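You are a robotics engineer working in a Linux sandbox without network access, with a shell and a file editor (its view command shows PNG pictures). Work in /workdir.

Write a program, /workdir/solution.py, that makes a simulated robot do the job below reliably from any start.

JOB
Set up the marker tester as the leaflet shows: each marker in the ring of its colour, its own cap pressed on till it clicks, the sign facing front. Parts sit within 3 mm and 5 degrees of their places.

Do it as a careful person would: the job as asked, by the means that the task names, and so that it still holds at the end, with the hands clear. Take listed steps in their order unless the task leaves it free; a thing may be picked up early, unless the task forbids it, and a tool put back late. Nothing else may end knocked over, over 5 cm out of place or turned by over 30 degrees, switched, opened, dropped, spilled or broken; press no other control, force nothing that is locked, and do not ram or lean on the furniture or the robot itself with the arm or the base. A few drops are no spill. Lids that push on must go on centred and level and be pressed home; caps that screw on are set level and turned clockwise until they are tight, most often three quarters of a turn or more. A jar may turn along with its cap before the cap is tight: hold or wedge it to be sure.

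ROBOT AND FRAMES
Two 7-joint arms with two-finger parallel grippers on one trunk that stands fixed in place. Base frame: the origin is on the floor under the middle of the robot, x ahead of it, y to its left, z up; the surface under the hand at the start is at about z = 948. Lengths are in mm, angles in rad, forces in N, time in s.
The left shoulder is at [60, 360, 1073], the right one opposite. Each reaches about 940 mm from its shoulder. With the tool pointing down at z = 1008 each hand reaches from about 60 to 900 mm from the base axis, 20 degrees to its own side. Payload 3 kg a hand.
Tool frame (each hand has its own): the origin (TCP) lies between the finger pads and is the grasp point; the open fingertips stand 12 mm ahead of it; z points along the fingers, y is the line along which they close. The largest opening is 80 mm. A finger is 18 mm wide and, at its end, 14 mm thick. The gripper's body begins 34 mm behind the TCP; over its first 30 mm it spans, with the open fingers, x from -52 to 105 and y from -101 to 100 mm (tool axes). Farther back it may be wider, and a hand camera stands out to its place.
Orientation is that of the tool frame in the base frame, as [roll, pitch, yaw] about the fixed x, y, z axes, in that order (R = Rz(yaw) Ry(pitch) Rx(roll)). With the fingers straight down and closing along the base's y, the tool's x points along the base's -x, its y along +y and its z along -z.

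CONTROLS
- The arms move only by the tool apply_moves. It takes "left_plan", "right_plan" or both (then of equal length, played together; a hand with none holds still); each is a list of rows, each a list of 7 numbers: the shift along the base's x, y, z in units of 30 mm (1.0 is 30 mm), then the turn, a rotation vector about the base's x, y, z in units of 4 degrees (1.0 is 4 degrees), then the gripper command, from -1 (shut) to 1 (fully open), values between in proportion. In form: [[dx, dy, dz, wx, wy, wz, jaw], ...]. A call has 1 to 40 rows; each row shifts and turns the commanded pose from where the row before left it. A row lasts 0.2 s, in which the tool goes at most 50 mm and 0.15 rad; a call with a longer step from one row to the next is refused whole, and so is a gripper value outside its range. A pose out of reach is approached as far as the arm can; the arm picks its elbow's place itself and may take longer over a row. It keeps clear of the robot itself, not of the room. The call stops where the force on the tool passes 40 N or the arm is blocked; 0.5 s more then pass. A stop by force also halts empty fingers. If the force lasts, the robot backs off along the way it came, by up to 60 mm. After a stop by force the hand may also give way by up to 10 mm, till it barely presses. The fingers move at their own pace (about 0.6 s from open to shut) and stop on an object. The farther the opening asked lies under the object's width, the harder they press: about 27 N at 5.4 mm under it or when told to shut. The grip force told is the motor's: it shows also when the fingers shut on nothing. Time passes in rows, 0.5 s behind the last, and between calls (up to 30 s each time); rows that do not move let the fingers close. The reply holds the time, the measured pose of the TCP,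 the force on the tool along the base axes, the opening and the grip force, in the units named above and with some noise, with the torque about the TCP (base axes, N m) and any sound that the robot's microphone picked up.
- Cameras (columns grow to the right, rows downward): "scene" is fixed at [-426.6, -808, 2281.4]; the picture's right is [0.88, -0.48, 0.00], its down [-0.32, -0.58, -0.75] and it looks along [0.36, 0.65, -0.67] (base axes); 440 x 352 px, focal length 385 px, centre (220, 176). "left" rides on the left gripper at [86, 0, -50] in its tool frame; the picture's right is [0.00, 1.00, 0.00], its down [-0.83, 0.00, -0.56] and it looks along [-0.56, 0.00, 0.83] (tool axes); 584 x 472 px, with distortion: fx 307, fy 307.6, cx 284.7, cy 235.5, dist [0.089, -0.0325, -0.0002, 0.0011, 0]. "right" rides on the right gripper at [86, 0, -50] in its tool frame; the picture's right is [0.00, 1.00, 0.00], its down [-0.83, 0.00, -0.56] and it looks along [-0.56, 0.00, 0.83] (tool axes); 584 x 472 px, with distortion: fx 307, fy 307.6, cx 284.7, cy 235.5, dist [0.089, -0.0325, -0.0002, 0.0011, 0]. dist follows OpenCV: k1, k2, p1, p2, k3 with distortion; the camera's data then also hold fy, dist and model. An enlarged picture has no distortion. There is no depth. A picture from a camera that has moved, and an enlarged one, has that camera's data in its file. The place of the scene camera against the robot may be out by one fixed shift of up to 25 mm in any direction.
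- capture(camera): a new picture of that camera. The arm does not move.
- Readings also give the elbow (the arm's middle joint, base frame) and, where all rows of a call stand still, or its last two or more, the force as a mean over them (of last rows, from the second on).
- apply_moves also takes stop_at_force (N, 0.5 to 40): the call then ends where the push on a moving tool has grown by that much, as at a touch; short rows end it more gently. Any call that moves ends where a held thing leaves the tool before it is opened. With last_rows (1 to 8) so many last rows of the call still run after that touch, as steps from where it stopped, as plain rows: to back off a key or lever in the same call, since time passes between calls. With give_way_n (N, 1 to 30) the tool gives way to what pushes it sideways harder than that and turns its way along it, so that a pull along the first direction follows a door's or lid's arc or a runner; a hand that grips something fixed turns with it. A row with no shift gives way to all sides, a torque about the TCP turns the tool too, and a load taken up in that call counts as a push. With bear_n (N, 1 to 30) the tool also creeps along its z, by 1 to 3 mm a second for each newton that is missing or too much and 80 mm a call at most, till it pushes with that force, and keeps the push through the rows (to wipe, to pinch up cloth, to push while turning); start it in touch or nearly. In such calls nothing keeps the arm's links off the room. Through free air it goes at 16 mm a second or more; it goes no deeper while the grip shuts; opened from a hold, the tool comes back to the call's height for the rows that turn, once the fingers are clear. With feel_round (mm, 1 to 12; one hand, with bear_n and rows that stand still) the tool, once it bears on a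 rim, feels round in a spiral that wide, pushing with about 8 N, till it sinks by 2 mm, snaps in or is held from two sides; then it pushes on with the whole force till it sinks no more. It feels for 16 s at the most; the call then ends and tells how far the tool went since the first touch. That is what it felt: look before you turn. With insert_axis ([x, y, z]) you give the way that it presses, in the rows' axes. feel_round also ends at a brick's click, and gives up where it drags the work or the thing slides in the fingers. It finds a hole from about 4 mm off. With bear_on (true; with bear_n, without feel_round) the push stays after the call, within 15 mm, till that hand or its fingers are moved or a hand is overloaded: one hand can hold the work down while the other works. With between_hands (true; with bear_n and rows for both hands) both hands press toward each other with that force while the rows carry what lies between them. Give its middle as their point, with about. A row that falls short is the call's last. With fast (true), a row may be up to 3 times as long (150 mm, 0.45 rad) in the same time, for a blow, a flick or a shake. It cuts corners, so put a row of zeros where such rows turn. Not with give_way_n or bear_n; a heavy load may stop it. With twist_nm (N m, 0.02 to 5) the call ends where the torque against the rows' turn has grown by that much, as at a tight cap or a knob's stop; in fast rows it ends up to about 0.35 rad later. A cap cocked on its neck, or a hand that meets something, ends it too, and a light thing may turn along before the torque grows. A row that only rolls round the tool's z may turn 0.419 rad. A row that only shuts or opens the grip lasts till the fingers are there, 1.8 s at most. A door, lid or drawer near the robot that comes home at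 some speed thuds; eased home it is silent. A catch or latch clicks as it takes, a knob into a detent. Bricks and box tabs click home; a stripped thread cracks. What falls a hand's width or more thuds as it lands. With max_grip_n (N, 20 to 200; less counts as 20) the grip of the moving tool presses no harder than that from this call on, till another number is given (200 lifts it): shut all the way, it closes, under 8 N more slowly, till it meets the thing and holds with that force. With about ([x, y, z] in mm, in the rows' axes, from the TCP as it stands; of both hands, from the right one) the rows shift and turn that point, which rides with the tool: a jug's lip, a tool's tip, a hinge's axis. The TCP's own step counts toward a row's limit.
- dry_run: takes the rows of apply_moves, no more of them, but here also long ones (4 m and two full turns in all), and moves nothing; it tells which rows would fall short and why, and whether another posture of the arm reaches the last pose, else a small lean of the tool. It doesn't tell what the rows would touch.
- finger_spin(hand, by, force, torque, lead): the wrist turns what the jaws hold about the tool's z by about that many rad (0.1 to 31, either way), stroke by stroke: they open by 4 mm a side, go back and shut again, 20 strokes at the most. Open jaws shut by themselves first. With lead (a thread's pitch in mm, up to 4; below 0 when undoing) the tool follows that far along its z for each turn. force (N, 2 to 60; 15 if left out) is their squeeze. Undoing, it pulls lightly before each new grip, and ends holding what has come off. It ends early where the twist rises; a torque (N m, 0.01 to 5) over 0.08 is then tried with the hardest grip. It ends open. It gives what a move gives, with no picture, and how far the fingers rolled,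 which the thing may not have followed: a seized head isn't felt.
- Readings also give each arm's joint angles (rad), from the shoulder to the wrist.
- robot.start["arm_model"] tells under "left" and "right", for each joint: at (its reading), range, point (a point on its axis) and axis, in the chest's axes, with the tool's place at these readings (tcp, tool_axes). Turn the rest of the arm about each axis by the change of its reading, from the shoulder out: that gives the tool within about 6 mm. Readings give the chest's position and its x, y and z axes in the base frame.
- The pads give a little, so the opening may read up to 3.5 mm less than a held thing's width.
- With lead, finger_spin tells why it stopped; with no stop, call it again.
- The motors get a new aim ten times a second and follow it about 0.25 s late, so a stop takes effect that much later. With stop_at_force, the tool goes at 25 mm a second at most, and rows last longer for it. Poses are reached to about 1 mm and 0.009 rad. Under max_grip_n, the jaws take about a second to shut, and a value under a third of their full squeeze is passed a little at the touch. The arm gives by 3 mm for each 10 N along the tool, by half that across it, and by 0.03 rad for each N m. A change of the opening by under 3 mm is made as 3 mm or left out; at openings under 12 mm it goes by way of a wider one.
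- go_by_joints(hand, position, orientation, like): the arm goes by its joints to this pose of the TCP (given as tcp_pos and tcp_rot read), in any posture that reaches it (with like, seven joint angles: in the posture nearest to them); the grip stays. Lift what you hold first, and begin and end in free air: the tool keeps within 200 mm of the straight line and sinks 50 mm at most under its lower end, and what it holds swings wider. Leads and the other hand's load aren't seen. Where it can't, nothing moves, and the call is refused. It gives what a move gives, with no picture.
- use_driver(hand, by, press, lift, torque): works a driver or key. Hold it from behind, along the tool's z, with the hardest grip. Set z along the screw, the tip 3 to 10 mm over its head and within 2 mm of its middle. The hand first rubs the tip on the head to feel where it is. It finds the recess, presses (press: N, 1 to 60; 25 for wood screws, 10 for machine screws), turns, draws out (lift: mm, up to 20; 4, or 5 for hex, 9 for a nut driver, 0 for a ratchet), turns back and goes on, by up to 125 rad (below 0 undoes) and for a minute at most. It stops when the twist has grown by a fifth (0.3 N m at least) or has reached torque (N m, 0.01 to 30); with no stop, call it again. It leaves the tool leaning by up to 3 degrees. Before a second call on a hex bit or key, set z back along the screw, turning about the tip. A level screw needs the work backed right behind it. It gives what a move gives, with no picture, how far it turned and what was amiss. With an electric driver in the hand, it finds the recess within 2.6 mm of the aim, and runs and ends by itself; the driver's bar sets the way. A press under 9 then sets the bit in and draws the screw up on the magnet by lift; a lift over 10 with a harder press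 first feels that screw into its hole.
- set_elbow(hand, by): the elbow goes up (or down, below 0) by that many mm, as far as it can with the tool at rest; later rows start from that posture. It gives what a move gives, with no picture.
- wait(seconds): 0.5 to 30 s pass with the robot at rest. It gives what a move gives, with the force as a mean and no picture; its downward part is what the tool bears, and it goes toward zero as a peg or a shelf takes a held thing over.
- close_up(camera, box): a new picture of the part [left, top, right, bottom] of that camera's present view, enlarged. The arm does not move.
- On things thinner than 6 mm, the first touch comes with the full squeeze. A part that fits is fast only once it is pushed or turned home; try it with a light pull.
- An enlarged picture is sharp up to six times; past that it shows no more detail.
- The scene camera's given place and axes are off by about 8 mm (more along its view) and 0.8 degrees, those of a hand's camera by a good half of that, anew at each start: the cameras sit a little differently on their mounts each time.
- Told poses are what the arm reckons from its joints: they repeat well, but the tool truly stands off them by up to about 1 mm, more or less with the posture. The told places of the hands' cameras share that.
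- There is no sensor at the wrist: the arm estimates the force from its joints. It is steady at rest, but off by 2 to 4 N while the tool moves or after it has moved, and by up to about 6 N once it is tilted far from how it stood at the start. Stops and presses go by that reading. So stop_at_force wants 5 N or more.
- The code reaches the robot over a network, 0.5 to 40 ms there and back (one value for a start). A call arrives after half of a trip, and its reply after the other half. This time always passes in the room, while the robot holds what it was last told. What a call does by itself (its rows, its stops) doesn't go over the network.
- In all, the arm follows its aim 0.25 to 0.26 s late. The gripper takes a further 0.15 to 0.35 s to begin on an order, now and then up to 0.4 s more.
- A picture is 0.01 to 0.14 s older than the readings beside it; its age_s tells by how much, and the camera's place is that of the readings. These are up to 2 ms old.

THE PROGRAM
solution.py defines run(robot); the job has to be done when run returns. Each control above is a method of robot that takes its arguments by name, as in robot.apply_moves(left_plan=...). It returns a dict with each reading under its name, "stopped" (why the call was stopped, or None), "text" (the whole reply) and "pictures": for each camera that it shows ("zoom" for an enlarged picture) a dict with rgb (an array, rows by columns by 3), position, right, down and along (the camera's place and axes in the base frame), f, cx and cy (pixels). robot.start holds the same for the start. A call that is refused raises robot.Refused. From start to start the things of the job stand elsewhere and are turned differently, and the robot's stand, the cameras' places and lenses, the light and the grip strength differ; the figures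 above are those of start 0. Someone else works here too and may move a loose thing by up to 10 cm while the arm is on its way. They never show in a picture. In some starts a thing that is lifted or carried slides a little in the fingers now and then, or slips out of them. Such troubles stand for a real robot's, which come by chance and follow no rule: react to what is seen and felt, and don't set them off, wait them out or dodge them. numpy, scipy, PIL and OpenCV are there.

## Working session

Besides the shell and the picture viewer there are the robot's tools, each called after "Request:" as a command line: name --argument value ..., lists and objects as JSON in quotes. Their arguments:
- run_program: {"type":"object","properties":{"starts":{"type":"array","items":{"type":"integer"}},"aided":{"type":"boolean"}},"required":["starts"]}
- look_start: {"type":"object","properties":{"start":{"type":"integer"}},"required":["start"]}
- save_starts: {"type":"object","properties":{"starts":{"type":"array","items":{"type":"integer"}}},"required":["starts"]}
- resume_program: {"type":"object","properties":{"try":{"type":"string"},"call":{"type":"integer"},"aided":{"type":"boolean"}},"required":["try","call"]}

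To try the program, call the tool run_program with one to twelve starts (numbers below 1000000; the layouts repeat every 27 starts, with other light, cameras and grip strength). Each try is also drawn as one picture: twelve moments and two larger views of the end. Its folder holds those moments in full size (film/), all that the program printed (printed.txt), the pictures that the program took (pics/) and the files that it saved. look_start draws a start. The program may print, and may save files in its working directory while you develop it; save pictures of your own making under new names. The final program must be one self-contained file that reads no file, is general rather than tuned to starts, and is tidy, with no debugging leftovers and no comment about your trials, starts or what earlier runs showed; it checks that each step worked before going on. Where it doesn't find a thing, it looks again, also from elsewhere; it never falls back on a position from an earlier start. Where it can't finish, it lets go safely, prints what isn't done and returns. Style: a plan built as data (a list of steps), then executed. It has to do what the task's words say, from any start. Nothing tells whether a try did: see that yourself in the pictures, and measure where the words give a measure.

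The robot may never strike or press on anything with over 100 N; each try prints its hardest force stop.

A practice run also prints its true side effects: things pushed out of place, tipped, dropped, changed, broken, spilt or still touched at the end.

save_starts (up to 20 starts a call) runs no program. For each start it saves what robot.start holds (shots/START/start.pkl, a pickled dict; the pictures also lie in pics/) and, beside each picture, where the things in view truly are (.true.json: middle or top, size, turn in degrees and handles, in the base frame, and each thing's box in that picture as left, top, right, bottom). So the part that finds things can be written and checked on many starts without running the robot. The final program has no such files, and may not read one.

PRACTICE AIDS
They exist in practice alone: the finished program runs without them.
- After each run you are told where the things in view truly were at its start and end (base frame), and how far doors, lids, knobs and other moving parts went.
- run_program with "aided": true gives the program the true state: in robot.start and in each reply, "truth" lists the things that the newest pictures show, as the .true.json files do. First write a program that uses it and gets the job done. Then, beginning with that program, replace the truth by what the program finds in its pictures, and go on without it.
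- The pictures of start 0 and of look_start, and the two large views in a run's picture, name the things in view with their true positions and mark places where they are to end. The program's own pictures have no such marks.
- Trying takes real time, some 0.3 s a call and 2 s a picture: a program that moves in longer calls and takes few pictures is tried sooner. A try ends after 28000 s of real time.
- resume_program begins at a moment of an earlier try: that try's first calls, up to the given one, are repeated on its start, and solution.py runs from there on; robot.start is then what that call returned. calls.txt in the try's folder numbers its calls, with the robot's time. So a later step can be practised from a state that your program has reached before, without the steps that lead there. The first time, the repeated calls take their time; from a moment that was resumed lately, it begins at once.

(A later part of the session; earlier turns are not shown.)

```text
truly, at the start (base frame, mm): tester marker middle [790.0, 335.0, 1022.0], turned -90.0 degrees; tester marker middle [720.0, 335.0, 1022.0], turned -90.0 degrees; tester marker middle [790.0, 395.0, 1022.0], turned -90.0 degrees; tester marker middle [650.0, 335.0, 1022.0], turned -90.0 degrees; tester marker middle [720.0, 395.0, 1022.0], turned -90.0 degrees; tester marker middle [650.0, 395.0, 1022.0], turned -90.0 degrees; marker sign middle [755.0, -122.0, 1046.0], turned 180.0 degrees; marker cap middle [790.0, -55.0, 982.0], turned -90.0 degrees; marker cap middle [650.0, 5.0, 982.0], turned -90.0 degrees; marker cap middle [720.0, 5.0, 982.0], turned -90.0 degrees; marker cap middle [798.0, -10.0, 969.0], turned -60.0 degrees; marker cap middle [636.0, -39.0, 969.0], turned -72.0 degrees; marker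 cap middle [720.0, -55.0, 982.0], turned -90.0 degrees; marker kit board middle [725.0, 160.0, 965.0], turned -90.0 degrees; wooden marker stand middle [741.0, 160.0, 986.0], turned -90.0 degrees
truly, at the end (base frame, mm): tester marker middle [790.0, 335.0, 1022.0], turned -90.0 degrees; tester marker middle [720.0, 335.0, 1022.0], turned -90.0 degrees; tester marker middle [790.0, 395.0, 1022.0], turned -90.0 degrees; tester marker middle [650.0, 335.0, 1022.0], turned -90.0 degrees; tester marker middle [720.0, 395.0, 1022.0], turned -90.0 degrees; tester marker middle [650.0, 395.0, 1022.0], turned -90.0 degrees; marker sign middle [755.0, -122.0, 1046.0], turned 180.0 degrees; marker cap middle [790.0, -55.0, 982.0], turned -90.0 degrees; marker cap middle [650.0, 5.0, 982.0], turned -90.0 degrees; marker cap middle [720.0, 5.0, 982.0], turned -90.0 degrees; marker cap middle [798.0, -10.0, 969.0], turned -60.0 degrees; marker cap middle [636.0, -39.0, 969.0], turned -72.0 degrees; marker cap middle [720.0, -55.0, 982.0], turned -90.0 degrees; marker kit board middle [725.0, 160.0, 965.0], turned -90.0 degrees; wooden marker stand middle [741.0, 160.0, 986.0], turned -90.0 degrees; old sale label middle [800.0, 550.0, 949.0], turned -90.0 degrees
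truly, parts that move: kitchen scale tare button slides from 0 (shut) to 2 (open) mm: -0 at the start, -0 to -0 on the way, -0 at the end
k -> v7 left [ 608.1   91.1 1169.4] az 30 tilt 31 elbow [129.9, 315.1, 1389.0]
[   20   35]       fit f5 v[7] blue q0.98 m0.03 shift [ 1.3  0.6 -1.3] turn [ 0.5  0.4 -0.1]
[   27   45]    look -> v8 right [ 598.7   68.3 1254. ] az 40 tilt 11 elbow [211.1, -257.1, 1344.0]
[   29   49]    look -> v9 right [ 659.3  102.3 1170.8] az 40 tilt 21 elbow [237.0, -247.2, 1322.9]
[   29   49]       fit f6 v[9] blue q0.98 m0.03 shift [ 0.9  0.3 -0.1] turn [ 0.1 -0.1 -0.5]
[   31   53]    look -> v10 right [ 637.4  161.7 1170.8] az -0 tilt 21 elbow [239.0, -183.0, 1280.8]
[   31   53]       fit f7 v[10] blue q0.98 m0.04 shift [ 1.5 -0.7 -0.6] turn [ 0.1 -0.1 -0.5]
[   34   57]    look -> v11 right [ 703.3  146.3 1170.4] az 30 tilt 24 elbow [275.9, -200.9, 1259.9]
[   34   58]       fit f8 v[11] blue q0.98 m0.04 shift [ 0.7  0.6 -0.1] turn [ 0.1 -0.1 -0.5]
[   36   62]    look -> v12 right [ 698.6   74.9 1170.8] az 70 tilt 21 elbow [281.1, -259.9, 1290.9]
[   36   62]       fit f9 v[12] blue q0.98 m0.04 shift [ 0.9  0.8 -0.5] turn [ 0.2 -0.  -0.5]
[   38   65]    look -> v13 right [ 705.    18.5 1169.4] az 80 tilt 31 elbow [265.0, -308.9, 1322.0]
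[   38   65]       fit f10 v[13] blue q0.98 m0.03 shift [ 0.4 -1.9  1.3] turn [ 0.2  0.1 -0.5]
[   38   65]    calibrate -> kit [740.4 159.7 959.1] yaw 0.27 L [-2.54, 0.29, 1.02, -0.23, -0.06, -0.76] R [1.51, -2.69, -6.51, 0.21, 0.71, -0.43] gains [1.09, 1.08, 1.03] [0.78, 0.77, 0.74] ['blue', 'purple', 'black', 'red', 'orange', 'green']
[   46   77]    look -> v14 right [ 713.4  -47.5 1170.5] az -60 tilt 31 elbow [261.8, -214.1, 1284.0]
[   48   82]    look -> v15 right [ 676.6  -91.7 1170.5] az -20 tilt 31 elbow [171.1, -298.1, 1374.0]
[   51   86]    look -> v16 right [ 676.5   27.6 1171.8] az -50 tilt 11 elbow [266.0, -212.9, 1279.9]
[   54   92]    look -> v17 right [ 656.2  -49.4 1171.8] az 20 tilt 11 elbow [197.9, -295.1, 1362.0]
[   56   96]    look -> v18 right [ 708.   -23.3 1190.8] az -10 tilt 12 elbow [255.9, -254.0, 1312.0]
[   59  101]    look -> v19 right [ 626.9 -109.1 1169.5] az 30 tilt 31 elbow [109.9, -336.1, 1395.0]
[   61  104]    look -> v20 right [ 450.3 -106.9 1169.5] az 20 tilt 31 elbow [-48.0, -378.0, 1381.3]
[   67  114]    look -> v21 left [ 685.8  401.  1179.3] az -50 tilt 11 elbow [189.1, 335.9, 1372.0]
[   70  119]    look -> v22 left [ 669.8  355.8 1179.3] az 10 tilt 11 elbow [152.1, 347.1, 1385.9]
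[   72  123]    look -> v23 left [ 639.6  377.8 1170.9] az -10 tilt 21 elbow [98.0, 427.0, 1390.1]

start 17: the program ran to its end; ended at 80 s after 77 calls; force stops 0; side effects: none; picture: runs/011_start17/film.png
truly, at the start (base frame, mm): tester marker middle [790.0, 235.0, 1022.0], turned -90.0 degrees; tester marker middle [720.0, 235.0, 1022.0], turned -90.0 degrees; tester marker middle [790.0, 295.0, 1022.0], turned -90.0 degrees; tester marker middle [650.0, 235.0, 1022.0], turned -90.0 degrees; tester marker middle [720.0, 295.0, 1022.0], turned -90.0 degrees; tester marker middle [650.0, 295.0, 1022.0], turned -90.0 degrees; marker sign middle [755.0, -222.0, 1046.0], turned 180.0 degrees; marker cap middle [790.0, -155.0, 982.0], turned -90.0 degrees; marker cap middle [650.0, -95.0, 982.0], turned -90.0 degrees; marker cap middle [720.0, -95.0, 982.0], turned -90.0 degrees; marker cap middle [791.0, -70.0, 969.0], turned 46.0 degrees; marker cap middle [667.0, -145.0, 969.0], turned 2.0 degrees; marker cap middle [720.0, -155.0, 982.0], turned -90.0 degrees; marker kit board middle [725.0, 60.0, 965.0], turned -90.0 degrees; wooden marker stand middle [741.0, 60.0, 986.0], turned -90.0 degrees
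truly, at the end (base frame, mm): tester marker middle [790.0, 235.0, 1022.0], turned -90.0 degrees; tester marker middle [720.0, 235.0, 1022.0], turned -90.0 degrees; tester marker middle [790.0, 295.0, 1022.0], turned -90.0 degrees; tester marker middle [650.0, 235.0, 1022.0], turned -90.0 degrees; tester marker middle [720.0, 295.0, 1022.0], turned -90.0 degrees; tester marker middle [650.0, 295.0, 1022.0], turned -90.0 degrees; marker sign middle [755.0, -222.0, 1046.0], turned 180.0 degrees; marker cap middle [790.0, -155.0, 982.0], turned -90.0 degrees; marker cap middle [650.0, -95.0, 982.0], turned -90.0 degrees; marker cap middle [720.0, -95.0, 982.0], turned -90.0 degrees; marker cap middle [791.0, -70.0, 969.0], turned 46.0 degrees; marker cap middle [667.0, -145.0, 969.0], turned 2.0 degrees; marker cap middle [720.0, -155.0, 982.0], turned -90.0 degrees; marker kit board middle [725.0, 60.0, 965.0], turned -90.0 degrees; wooden marker stand middle [741.0, 60.0, 986.0], turned -90.0 degrees; old sale label middle [800.0, 450.0, 949.0], turned -90.0 degrees
truly, parts that move: kitchen scale tare button slides from 0 (shut) to 2 (open) mm: -0 at the start, -0 to -0 on the way, -0 at the end
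 -> v7 left [ 604.2    9.4 1169.4] az 20 tilt 31 elbow [149.1, 287.9, 1379.0]
[   20   34]       fit f5 v[7] blue q0.99 m0.02 shift [-4.7 -1.6  2.9] turn [ 0.5 -0.3 -0.5]
[   27   43]    look -> v8 right [ 590.3  -15.  1253.9] az 30 tilt 11 elbow [163.9, -300.0, 1377.0]
[   28   46]    look -> v9 right [ 690.3   31.2 1171.7] az 30 tilt 11 elbow [262.0, -253.0, 1306.1]
[   28   46]       fit f6 v[9] blue q0.98 m0.04 shift [-0.5 -1.   0.7] turn [-0.2  0.2  0.4]
[   31   50]    look -> v10 right [ 644.8   73.7 1170.8] az -10 tilt 21 elbow [218.1, -234.2, 1329.0]
[   31   50]       fit f7 v[10] blue q0.96 m0.05 shift [-0.9 -0.7  0.7] turn [-0.1  0.3  0.4]
[   33   57]    look -> v11 right [ 686.4   39.6 1171.7] az 20 tilt 11 elbow [259.1, -247.1, 1306.0]
[   33   57]       fit f8 v[11] blue q0.97 m0.04 shift [-1.  -1.   0.7] turn [-0.2  0.2  0.3]
[   36   61]    look -> v12 right [ 709.8   12.  1171.7] az 60 tilt 11 elbow [284.0, -263.7, 1290.8]
[   36   61]       fit f9 v[12] blue q0.99 m0.03 shift [-1.1  0.   0.8] turn [-0.4  0.1  0.3]
[   38   65]    look -> v13 right [ 711.1  -85.5 1169.4] az 80 tilt 31 elbow [240.0, -338.9, 1345.0]
[   38   65]       fit f10 v[13] blue q0.99 m0.03 shift [-0.9 -1.2  0.2] turn [-0.4 -0.1  0.4]
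[   38   65]    calibrate -> kit [740.8  59.7 959.4] yaw -0.17 L [-4.0, -0.35, 2.32, 0.35, 0.27, -0.33] R [3.7, -0.9, 0.39, -0.23, -0.32, 0.42] gains [0.99, 0.99, 0.99] [0.94, 0.93, 0.92] ['blue', 'purple', 'black', 'red', 'orange', 'green']
[   45   77]    look -> v14 right [ 711.7 -147.8 1170.7] az -60 tilt 31 elbow [231.0, -275.0, 1338.0]
[   48   81]    look -> v15 right [ 674.9 -191.9 1170.7] az -20 tilt 31 elbow [142.0, -332.1, 1388.1]
[   50   85]    look -> v16 right [ 675.4  -72.4 1172. ] az -50 tilt 11 elbow [230.1, -274.0, 1337.9]
[   54   90]    look -> v17 right [ 655.3 -149.3 1172. ] az 20 tilt 11 elbow [168.1, -324.9, 1379.1]
[   58   98]    look -> v18 right [ 728.2 -139.8 1171.9] az -60 tilt -13 elbow [297.0, -300.0, 1288.9]
[   61  103]    look -> v19 right [ 691.8   12.7 1171.2] az -40 tilt 21 elbow [251.1, -218.9, 1296.9]
[   68  113]    look -> v20 right [ 667.4 -343.1 1169.8] az 90 tilt 31 elbow [192.9, -377.9, 1371.0]
[   75  123]    look -> v21 left [ 687.7  300.9 1179.8] az -50 tilt 11 elbow [182.2, 324.9, 1374.0]
[   78  129]    look -> v22 left [ 672.   255.9 1179.8] az 10 tilt 11 elbow [159.0, 325.0, 1381.8]
[   80  132]    look -> v23 left [ 645.4  290.9 1171.2] az -20 tilt 21 elbow [112.0, 394.9, 1393.9]

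start 18: the program ran to its end; ended at 79 s after 77 calls; force stops 0; side effects: none; picture: runs/011_start18/film.png
truly, at the start (base frame, mm): tester marker middle [790.0, 235.0, 1022.0], turned -90.0 degrees; tester marker middle [720.0, 235.0, 1022.0], turned -90.0 degrees; tester marker middle [790.0, 295.0, 1022.0], turned -90.0 degrees; tester marker middle [650.0, 235.0, 1022.0], turned -90.0 degrees; tester marker middle [720.0, 295.0, 1022.0], turned -90.0 degrees; tester marker middle [650.0, 295.0, 1022.0], turned -90.0 degrees; marker sign middle [755.0, -222.0, 1046.0], turned 180.0 degrees; marker cap middle [790.0, -155.0, 982.0], turned -90.0 degrees; marker cap middle [650.0, -95.0, 982.0], turned -90.0 degrees; marker cap middle [706.0, -85.0, 968.0], turned -47.0 degrees; marker cap middle [790.0, -95.0, 982.0], turned -90.0 degrees; marker cap middle [638.0, -138.0, 968.0], turned 151.0 degrees; marker cap middle [708.0, -140.0, 969.0], turned 119.0 degrees; wooden marker stand middle [741.0, 60.0, 986.0], turned -90.0 degrees; marker kit board middle [725.0, 60.0, 965.0], turned -90.0 degrees
truly, at the end (base frame, mm): tester marker middle [790.0, 235.0, 1022.0], turned -90.0 degrees; tester marker middle [720.0, 235.0, 1022.0], turned -90.0 degrees; tester marker middle [790.0, 295.0, 1022.0], turned -90.0 degrees; tester marker middle [650.0, 235.0, 1022.0], turned -90.0 degrees; tester marker middle [720.0, 295.0, 1022.0], turned -90.0 degrees; tester marker middle [650.0, 295.0, 1022.0], turned -90.0 degrees; marker sign middle [755.0, -222.0, 1046.0], turned 180.0 degrees; marker cap middle [790.0, -155.0, 982.0], turned -90.0 degrees; marker cap middle [650.0, -95.0, 982.0], turned -90.0 degrees; marker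 cap middle [706.0, -85.0, 968.0], turned -47.0 degrees; marker cap middle [790.0, -95.0, 982.0], turned -90.0 degrees; marker cap middle [638.0, -138.0, 968.0], turned 151.0 degrees; marker cap middle [708.0, -140.0, 969.0], turned 119.0 degrees; marker kit board middle [725.0, 60.0, 965.0], turned -90.0 degrees; wooden marker stand middle [741.0, 60.0, 986.0], turned -90.0 degrees; old sale label middle [800.0, 450.0, 949.0], turned -90.0 degrees
truly, parts that move: kitchen scale tare button slides from 0 (shut) to 2 (open) mm: -0 at the start, -0 to -0 on the way, -0 at the end
 -> v7 left [ 589.3   13.5 1169.4] az 20 tilt 31 elbow [136.9, 297.0, 1384.0]
[   21   37]       fit f5 v[7] blue q0.99 m0.03 shift [ 8.7  3.5 -7. ] turn [ 0.4  0.6 -0.4]
[   29   48]    look -> v8 right [ 575.9  -10.9 1254.2] az 30 tilt 11 elbow [154.1, -303.1, 1380.9]
[   31   51]    look -> v9 right [ 676.2   35.4 1171.7] az 30 tilt 11 elbow [252.9, -257.9, 1316.0]
[   31   52]       fit f6 v[9] blue q0.97 m0.05 shift [-4.  -2.   5.9] turn [-0.1  0.1 -0.2]
[   33   56]    look -> v10 right [ 630.8   78.  1170.8] az -10 tilt 21 elbow [213.0, -238.9, 1334.8]
[   33   56]       fit f7 v[10] blue q0.99 m0.03 shift [-5.5  1.1  5.7] turn [ 0.   0.1 -0.1]
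[   36   60]    look -> v11 right [ 672.2   43.7 1171.7] az 20 tilt 11 elbow [250.9, -251.1, 1315.0]
[   36   60]       fit f8 v[11] blue q0.98 m0.03 shift [-4.3 -1.7  6. ] turn [-0.1  0.1 -0.1]
[   38   65]    look -> v12 right [ 704.    12.1 1171.7] az 70 tilt 11 elbow [285.1, -268.1, 1291.2]
[   38   65]       fit f9 v[12] blue q0.99 m0.03 shift [-2.8 -4.2  6. ] turn [-0.2  0.1 -0.2]
[   40   69]    look -> v13 right [ 696.8  -81.5 1169.4] az 80 tilt 31 elbow [226.9, -340.0, 1353.2]
[   40   69]       fit f10 v[13] blue q0.99 m0.02 shift [-1.2 -7.9  4.9] turn [-0.2  0.2 -0.2]
[   40   69]    calibrate -> kit [740.9  59.4 959.1] yaw -0.17 L [-0.48, 2.64, -7.08, -0.31, 0.13, -0.53] R [1.18, -3.74, 4.84, -0.12, -0.09, -0.02] gains [0.91, 0.9, 0.92] [0.85, 0.8, 0.76] ['blue', 'purple', 'black', 'red', 'orange', 'green']
[   47   80]    look -> v14 right [ 711.8 -147.7 1170.6] az -60 tilt 31 elbow [233.2, -276.9, 1337.0]
[   50   84]    look -> v15 right [ 674.8 -191.9 1170.6] az -20 tilt 31 elbow [142.1, -332.0, 1387.8]
[   52   89]    look -> v16 right [ 675.6  -72.5 1171.8] az -50 tilt 11 elbow [232.1, -275.1, 1336.9]
[   56   94]    look -> v17 right [ 655.2 -149.4 1171.8] az 20 tilt 11 elbow [168.9, -326.1, 1379.0]
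[   60  102]    look -> v18 right [ 728.5 -139.9 1171.7] az -60 tilt -13 elbow [298.1, -302.1, 1289.1]
[   65  109]    look -> v19 right [ 553.4 -213.2 1169.6] az 40 tilt 31 elbow [19.0, -367.1, 1396.9]
[   67  113]    look -> v20 right [ 538.5 -310.7 1169.6] az 60 tilt 31 elbow [14.0, -393.2, 1395.1]
[   74  124]    look -> v21 left [ 687.9  301.2 1179.3] az -50 tilt 11 elbow [183.8, 321.9, 1372.9]
[   77  129]    look -> v22 left [ 671.7  255.9 1179.3] az 10 tilt 11 elbow [159.9, 322.8, 1382.0]
[   79  133]    look -> v23 left [ 645.   291.2 1170.9] az -20 tilt 21 elbow [112.0, 394.1, 1394.1]

start 19: the program ran to its end; ended at 70 s after 76 calls; force stops 0; side effects: none; picture: runs/011_start19/film.png
truly, at the start (base frame, mm): tester marker middle [790.0, 335.0, 1022.0], turned -90.0 degrees; tester marker middle [720.0, 335.0, 1022.0], turned -90.0 degrees; tester marker middle [790.0, 395.0, 1022.0], turned -90.0 degrees; tester marker middle [650.0, 335.0, 1022.0], turned -90.0 degrees; tester marker middle [720.0, 395.0, 1022.0], turned -90.0 degrees; tester marker middle [650.0, 395.0, 1022.0], turned -90.0 degrees; marker sign middle [755.0, -122.0, 1046.0], turned 180.0 degrees; marker cap middle [790.0, -55.0, 982.0], turned -90.0 degrees; marker cap middle [650.0, 5.0, 982.0], turned -90.0 degrees; marker cap middle [705.0, -6.0, 969.0], turned 58.0 degrees; marker cap middle [790.0, 5.0, 982.0], turned -90.0 degrees; marker cap middle [641.0, -72.0, 969.0], turned 46.0 degrees; marker cap middle [720.0, -55.0, 982.0], turned -90.0 degrees; wooden marker stand middle [741.0, 160.0, 986.0], turned -90.0 degrees; marker kit board middle [725.0, 160.0, 965.0], turned -90.0 degrees
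truly, at the end (base frame, mm): tester marker middle [790.0, 335.0, 1022.0], turned -90.0 degrees; tester marker middle [720.0, 335.0, 1022.0], turned -90.0 degrees; tester marker middle [790.0, 395.0, 1022.0], turned -90.0 degrees; tester marker middle [650.0, 335.0, 1022.0], turned -90.0 degrees; tester marker middle [720.0, 395.0, 1022.0], turned -90.0 degrees; tester marker middle [650.0, 395.0, 1022.0], turned -90.0 degrees; marker sign middle [755.0, -122.0, 1046.0], turned 180.0 degrees; marker cap middle [790.0, -55.0, 982.0], turned -90.0 degrees; marker cap middle [650.0, 5.0, 982.0], turned -90.0 degrees; marker cap middle [705.0, -6.0, 969.0], turned 58.0 degrees; marker cap middle [790.0, 5.0, 982.0], turned -90.0 degrees; marker cap middle [641.0, -72.0, 969.0], turned 46.0 degrees; marker cap middle [720.0, -55.0, 982.0], turned -90.0 degrees; marker kit board middle [725.0, 160.0, 965.0], turned -90.0 degrees; wooden marker stand middle [741.0, 160.0, 986.0], turned -90.0 degrees; old sale label middle [800.0, 550.0, 949.0], turned -90.0 degrees
truly, parts that move: kitchen scale tare button slides from 0 (shut) to 2 (open) mm: -0 at the start, -0 to -0 on the way, -0 at the end
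k -> v7 left [ 614.5   85.3 1169.4] az 30 tilt 31 elbow [136.1, 311.1, 1387.1]
[   19   31]       fit f5 v[7] blue q0.99 m0.03 shift [-2.6 -0.9  1.8] turn [ 0.2 -0.5 -0.6]
[   27   43]    look -> v8 right [ 604.6   62.2 1253.9] az 40 tilt 11 elbow [206.9, -253.0, 1344.0]
[   29   46]    look -> v9 right [ 665.1   96.2 1170.8] az 40 tilt 21 elbow [232.0, -240.9, 1324.2]
[   29   46]       fit f6 v[9] blue q0.99 m0.02 shift [ 3.7  1.3 -3.1] turn [-0.1 -0.4 -0.1]
[   31   50]    look -> v10 right [ 643.2  155.7 1170.8] az -0 tilt 21 elbow [234.9, -180.1, 1282.0]
[   31   50]       fit f7 v[10] blue q0.98 m0.03 shift [ 4.3 -0.  -3.4] turn [-0.3 -0.3 -0.1]
[   33   54]    look -> v11 right [ 709.2  140.2 1170.4] az 30 tilt 24 elbow [274.1, -196.9, 1259.0]
[   33   54]       fit f8 v[11] blue q0.97 m0.05 shift [ 2.6  0.4 -3.2] turn [-0.2 -0.3 -0.2]
[   36   60]    look -> v12 right [ 704.5   68.7 1170.8] az 70 tilt 21 elbow [276.0, -252.2, 1292.9]
[   36   60]       fit f9 v[12] blue q0.99 m0.03 shift [ 1.5  3.7 -3.6] turn [-0.  -0.3 -0.2]
[   38   63]    look -> v13 right [ 710.9   12.2 1169.4] az 80 tilt 31 elbow [260.0, -296.1, 1323.2]
[   38   63]       fit f10 v[13] blue q0.99 m0.02 shift [ 0.1  2.7 -2. ] turn [ 0.1 -0.3 -0.2]
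[   38   63]    calibrate -> kit [740.8 159.7 958.7] yaw -0.12 L [-1.72, -0.38, -2.3, 0.63, 0.53, 0.02] R [-0.66, -2.4, -8.95, -0.0, 0.03, 0.11] gains [1.09, 1.06, 1.08] [0.88, 0.91, 0.93] ['blue', 'purple', 'black', 'red', 'orange', 'green']
[   45   75]    look -> v14 right [ 711.9  -47.5 1170. ] az -60 tilt 31 elbow [255.2, -206.0, 1285.1]
[   48   79]    look -> v15 right [ 675.1  -91.8 1170. ] az -20 tilt 31 elbow [168.0, -293.9, 1374.2]
[   50   84]    look -> v16 right [ 675.6   27.8 1171.4] az -50 tilt 11 elbow [261.9, -206.1, 1277.9]
[   53   88]    look -> v17 right [ 655.2  -49.2 1171.4] az 20 tilt 11 elbow [197.0, -288.1, 1360.9]
[   55   93]    look -> v18 right [ 707.1  -23.1 1190.3] az -10 tilt 12 elbow [250.8, -246.0, 1312.0]
[   57   96]    look -> v19 right [ 533.9   92.5 1169.1] az -30 tilt 31 elbow [153.0, -237.9, 1360.8]
[   59   99]    look -> v20 right [ 489.6   54.7 1169.1] az -40 tilt 31 elbow [128.7, -265.0, 1378.0]
[   65  108]    look -> v21 left [ 687.7  401.  1179. ] az -50 tilt 11 elbow [192.0, 337.1, 1371.1]
[   68  113]    look -> v22 left [ 671.8  356.  1179. ] az 10 tilt 11 elbow [155.3, 346.1, 1385.0]
[   70  117]    look -> v23 left [ 641.7  377.9 1170.5] az -10 tilt 21 elbow [98.9, 413.9, 1392.9]

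start 20: the program ran to its end; ended at 74 s after 75 calls; force stops 0; side effects: none; picture: runs/011_start20/film.png
truly, at the start (base frame, mm): tester marker middle [790.0, 185.0, 1022.0], turned -90.0 degrees; tester marker middle [720.0, 185.0, 1022.0], turned -90.0 degrees; tester marker middle [790.0, 245.0, 1022.0], turned -90.0 degrees; tester marker middle [650.0, 185.0, 1022.0], turned -90.0 degrees; tester marker middle [720.0, 245.0, 1022.0], turned -90.0 degrees; tester marker middle [650.0, 245.0, 1022.0], turned -90.0 degrees; marker sign middle [755.0, -272.0, 1046.0], turned 180.0 degrees; marker cap middle [790.0, -205.0, 982.0], turned -90.0 degrees; marker cap middle [635.0, -159.0, 969.0], turned 31.0 degrees; marker cap middle [720.0, -145.0, 982.0], turned -90.0 degrees; marker cap middle [790.0, -145.0, 982.0], turned -90.0 degrees; marker cap middle [650.0, -205.0, 982.0], turned -90.0 degrees; marker cap middle [709.0, -191.0, 969.0], turned -73.0 degrees; marker kit board middle [725.0, 10.0, 965.0], turned -90.0 degrees; kitchen scale tare button middle [619.0, 480.0, 967.0], slid to -0.0 (shut 0.0, open 2.0); wooden marker stand middle [741.0, 10.0, 986.0], turned -90.0 degrees
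truly, at the end (base frame, mm): tester marker middle [790.0, 185.0, 1022.0], turned -90.0 degrees; tester marker middle [720.0, 185.0, 1022.0], turned -90.0 degrees; tester marker middle [790.0, 245.0, 1022.0], turned -90.0 degrees; tester marker middle [650.0, 185.0, 1022.0], turned -90.0 degrees; tester marker middle [720.0, 245.0, 1022.0], turned -90.0 degrees; tester marker middle [650.0, 245.0, 1022.0], turned -90.0 degrees; marker sign middle [755.0, -272.0, 1046.0], turned 180.0 degrees; marker cap middle [790.0, -205.0, 982.0], turned -90.0 degrees; marker cap middle [635.0, -159.0, 969.0], turned 31.0 degrees; marker cap middle [720.0, -145.0, 982.0], turned -90.0 degrees; marker cap middle [790.0, -145.0, 982.0], turned -90.0 degrees; marker cap middle [650.0, -205.0, 982.0], turned -90.0 degrees; marker cap middle [709.0, -191.0, 969.0], turned -73.0 degrees; marker kit board middle [725.0, 10.0, 965.0], turned -90.0 degrees; old sale label middle [800.0, 400.0, 949.0], turned -90.0 degrees; wooden marker stand middle [741.0, 10.0, 986.0], turned -90.0 degrees
truly, parts that move: kitchen scale tare button slides from 0 (shut) to 2 (open) mm: -0 at the start, -0 to -0 on the way, -0 at the end
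 34]    look -> v7 left [ 595.6  -36.7 1169.4] az 20 tilt 31 elbow [159.9, 266.0, 1369.0]
[   20   34]       fit f5 v[7] blue q0.98 m0.03 shift [ 6.6  2.4 -4.1] turn [-0.3 -0.3  0.3]
[   26   44]    look -> v8 right [ 582.1  -60.9 1254.4] az 30 tilt 11 elbow [135.0, -318.1, 1387.8]
[   28   47]    look -> v9 right [ 682.5  -14.5 1171.7] az 30 tilt 11 elbow [239.0, -284.0, 1334.9]
[   28   47]       fit f6 v[9] blue q0.97 m0.06 shift [-2.1 -1.1  1.5] turn [0.3 0.2 0.5]
[   31   52]    look -> v10 right [ 641.3   43.4 1170.8] az -20 tilt 21 elbow [214.0, -247.9, 1338.9]
[   31   53]       fit f7 v[10] blue q0.98 m0.06 shift [-3.9  1.7  2.6] turn [ 0.2 -0.   0.6]
[   34   57]    look -> v11 right [ 733.    13.6 1171.6] az 20 tilt 12 elbow [291.9, -248.1, 1274.2]
[   34   57]       fit f8 v[11] blue q0.95 m0.07 shift [-1.1  0.2  1.3] turn [0.3 0.2 0.5]
[   36   61]    look -> v12 right [ 701.8  -33.7 1171.7] az 60 tilt 11 elbow [261.8, -297.1, 1322.0]
[   36   61]       fit f9 v[12] blue q0.97 m0.06 shift [-1.6 -1.4  1.7] turn [0.2 0.2 0.5]
[   38   65]    look -> v13 right [ 678.5 -124.5 1169.4] az 70 tilt 31 elbow [183.0, -343.9, 1375.0]
[   38   66]       fit f10 v[13] blue q0.97 m0.04 shift [-1.2 -4.1  3.1] turn [0.1 0.1 0.5]
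[   38   66]    calibrate -> kit [740.6   8.9 957.5] yaw 0.02 L [0.18, 3.26, 3.07, 0.03, -0.62, 0.13] R [-5.31, -3.72, -0.82, 0.48, -0.18, 0.29] gains [0.91, 0.94, 0.93] [0.73, 0.72, 0.68] ['blue', 'purple', 'black', 'red', 'orange', 'green']
[   45   76]    look -> v14 right [ 712.5 -198.2 1169.3] az -60 tilt 31 elbow [223.1, -304.9, 1349.8]
[   47   80]    look -> v15 right [ 675.5 -242.4 1169.3] az -20 tilt 31 elbow [132.2, -340.9, 1391.2]
[   51   86]    look -> v16 right [ 676.2 -123.3 1170.2] az -50 tilt 11 elbow [217.9, -303.0, 1353.2]
[   54   91]    look -> v17 right [ 655.9 -199.8 1170.2] az 20 tilt 11 elbow [156.0, -338.0, 1384.1]
[   56   96]    look -> v18 right [ 749.2 -186.6 1187.8] az -20 tilt -0 elbow [297.0, -310.1, 1292.1]
[   59  101]    look -> v19 right [ 537.4    9.7 1167.9] az -60 tilt 31 elbow [169.1, -260.2, 1364.0]
[   64  108]    look -> v20 right [ 525.9 -257.8 1167.9] az 20 tilt 31 elbow [-10.9, -439.9, 1382.1]
[   69  117]    look -> v21 left [ 686.8  250.4 1177.7] az -50 tilt 11 elbow [182.0, 312.0, 1372.0]
[   72  122]    look -> v22 left [ 670.9  205.1 1177.7] az 10 tilt 11 elbow [163.0, 301.0, 1377.0]
[   74  127]    look -> v23 left [ 644.2  240.3 1169.3] az -20 tilt 21 elbow [118.2, 381.9, 1393.9]
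```

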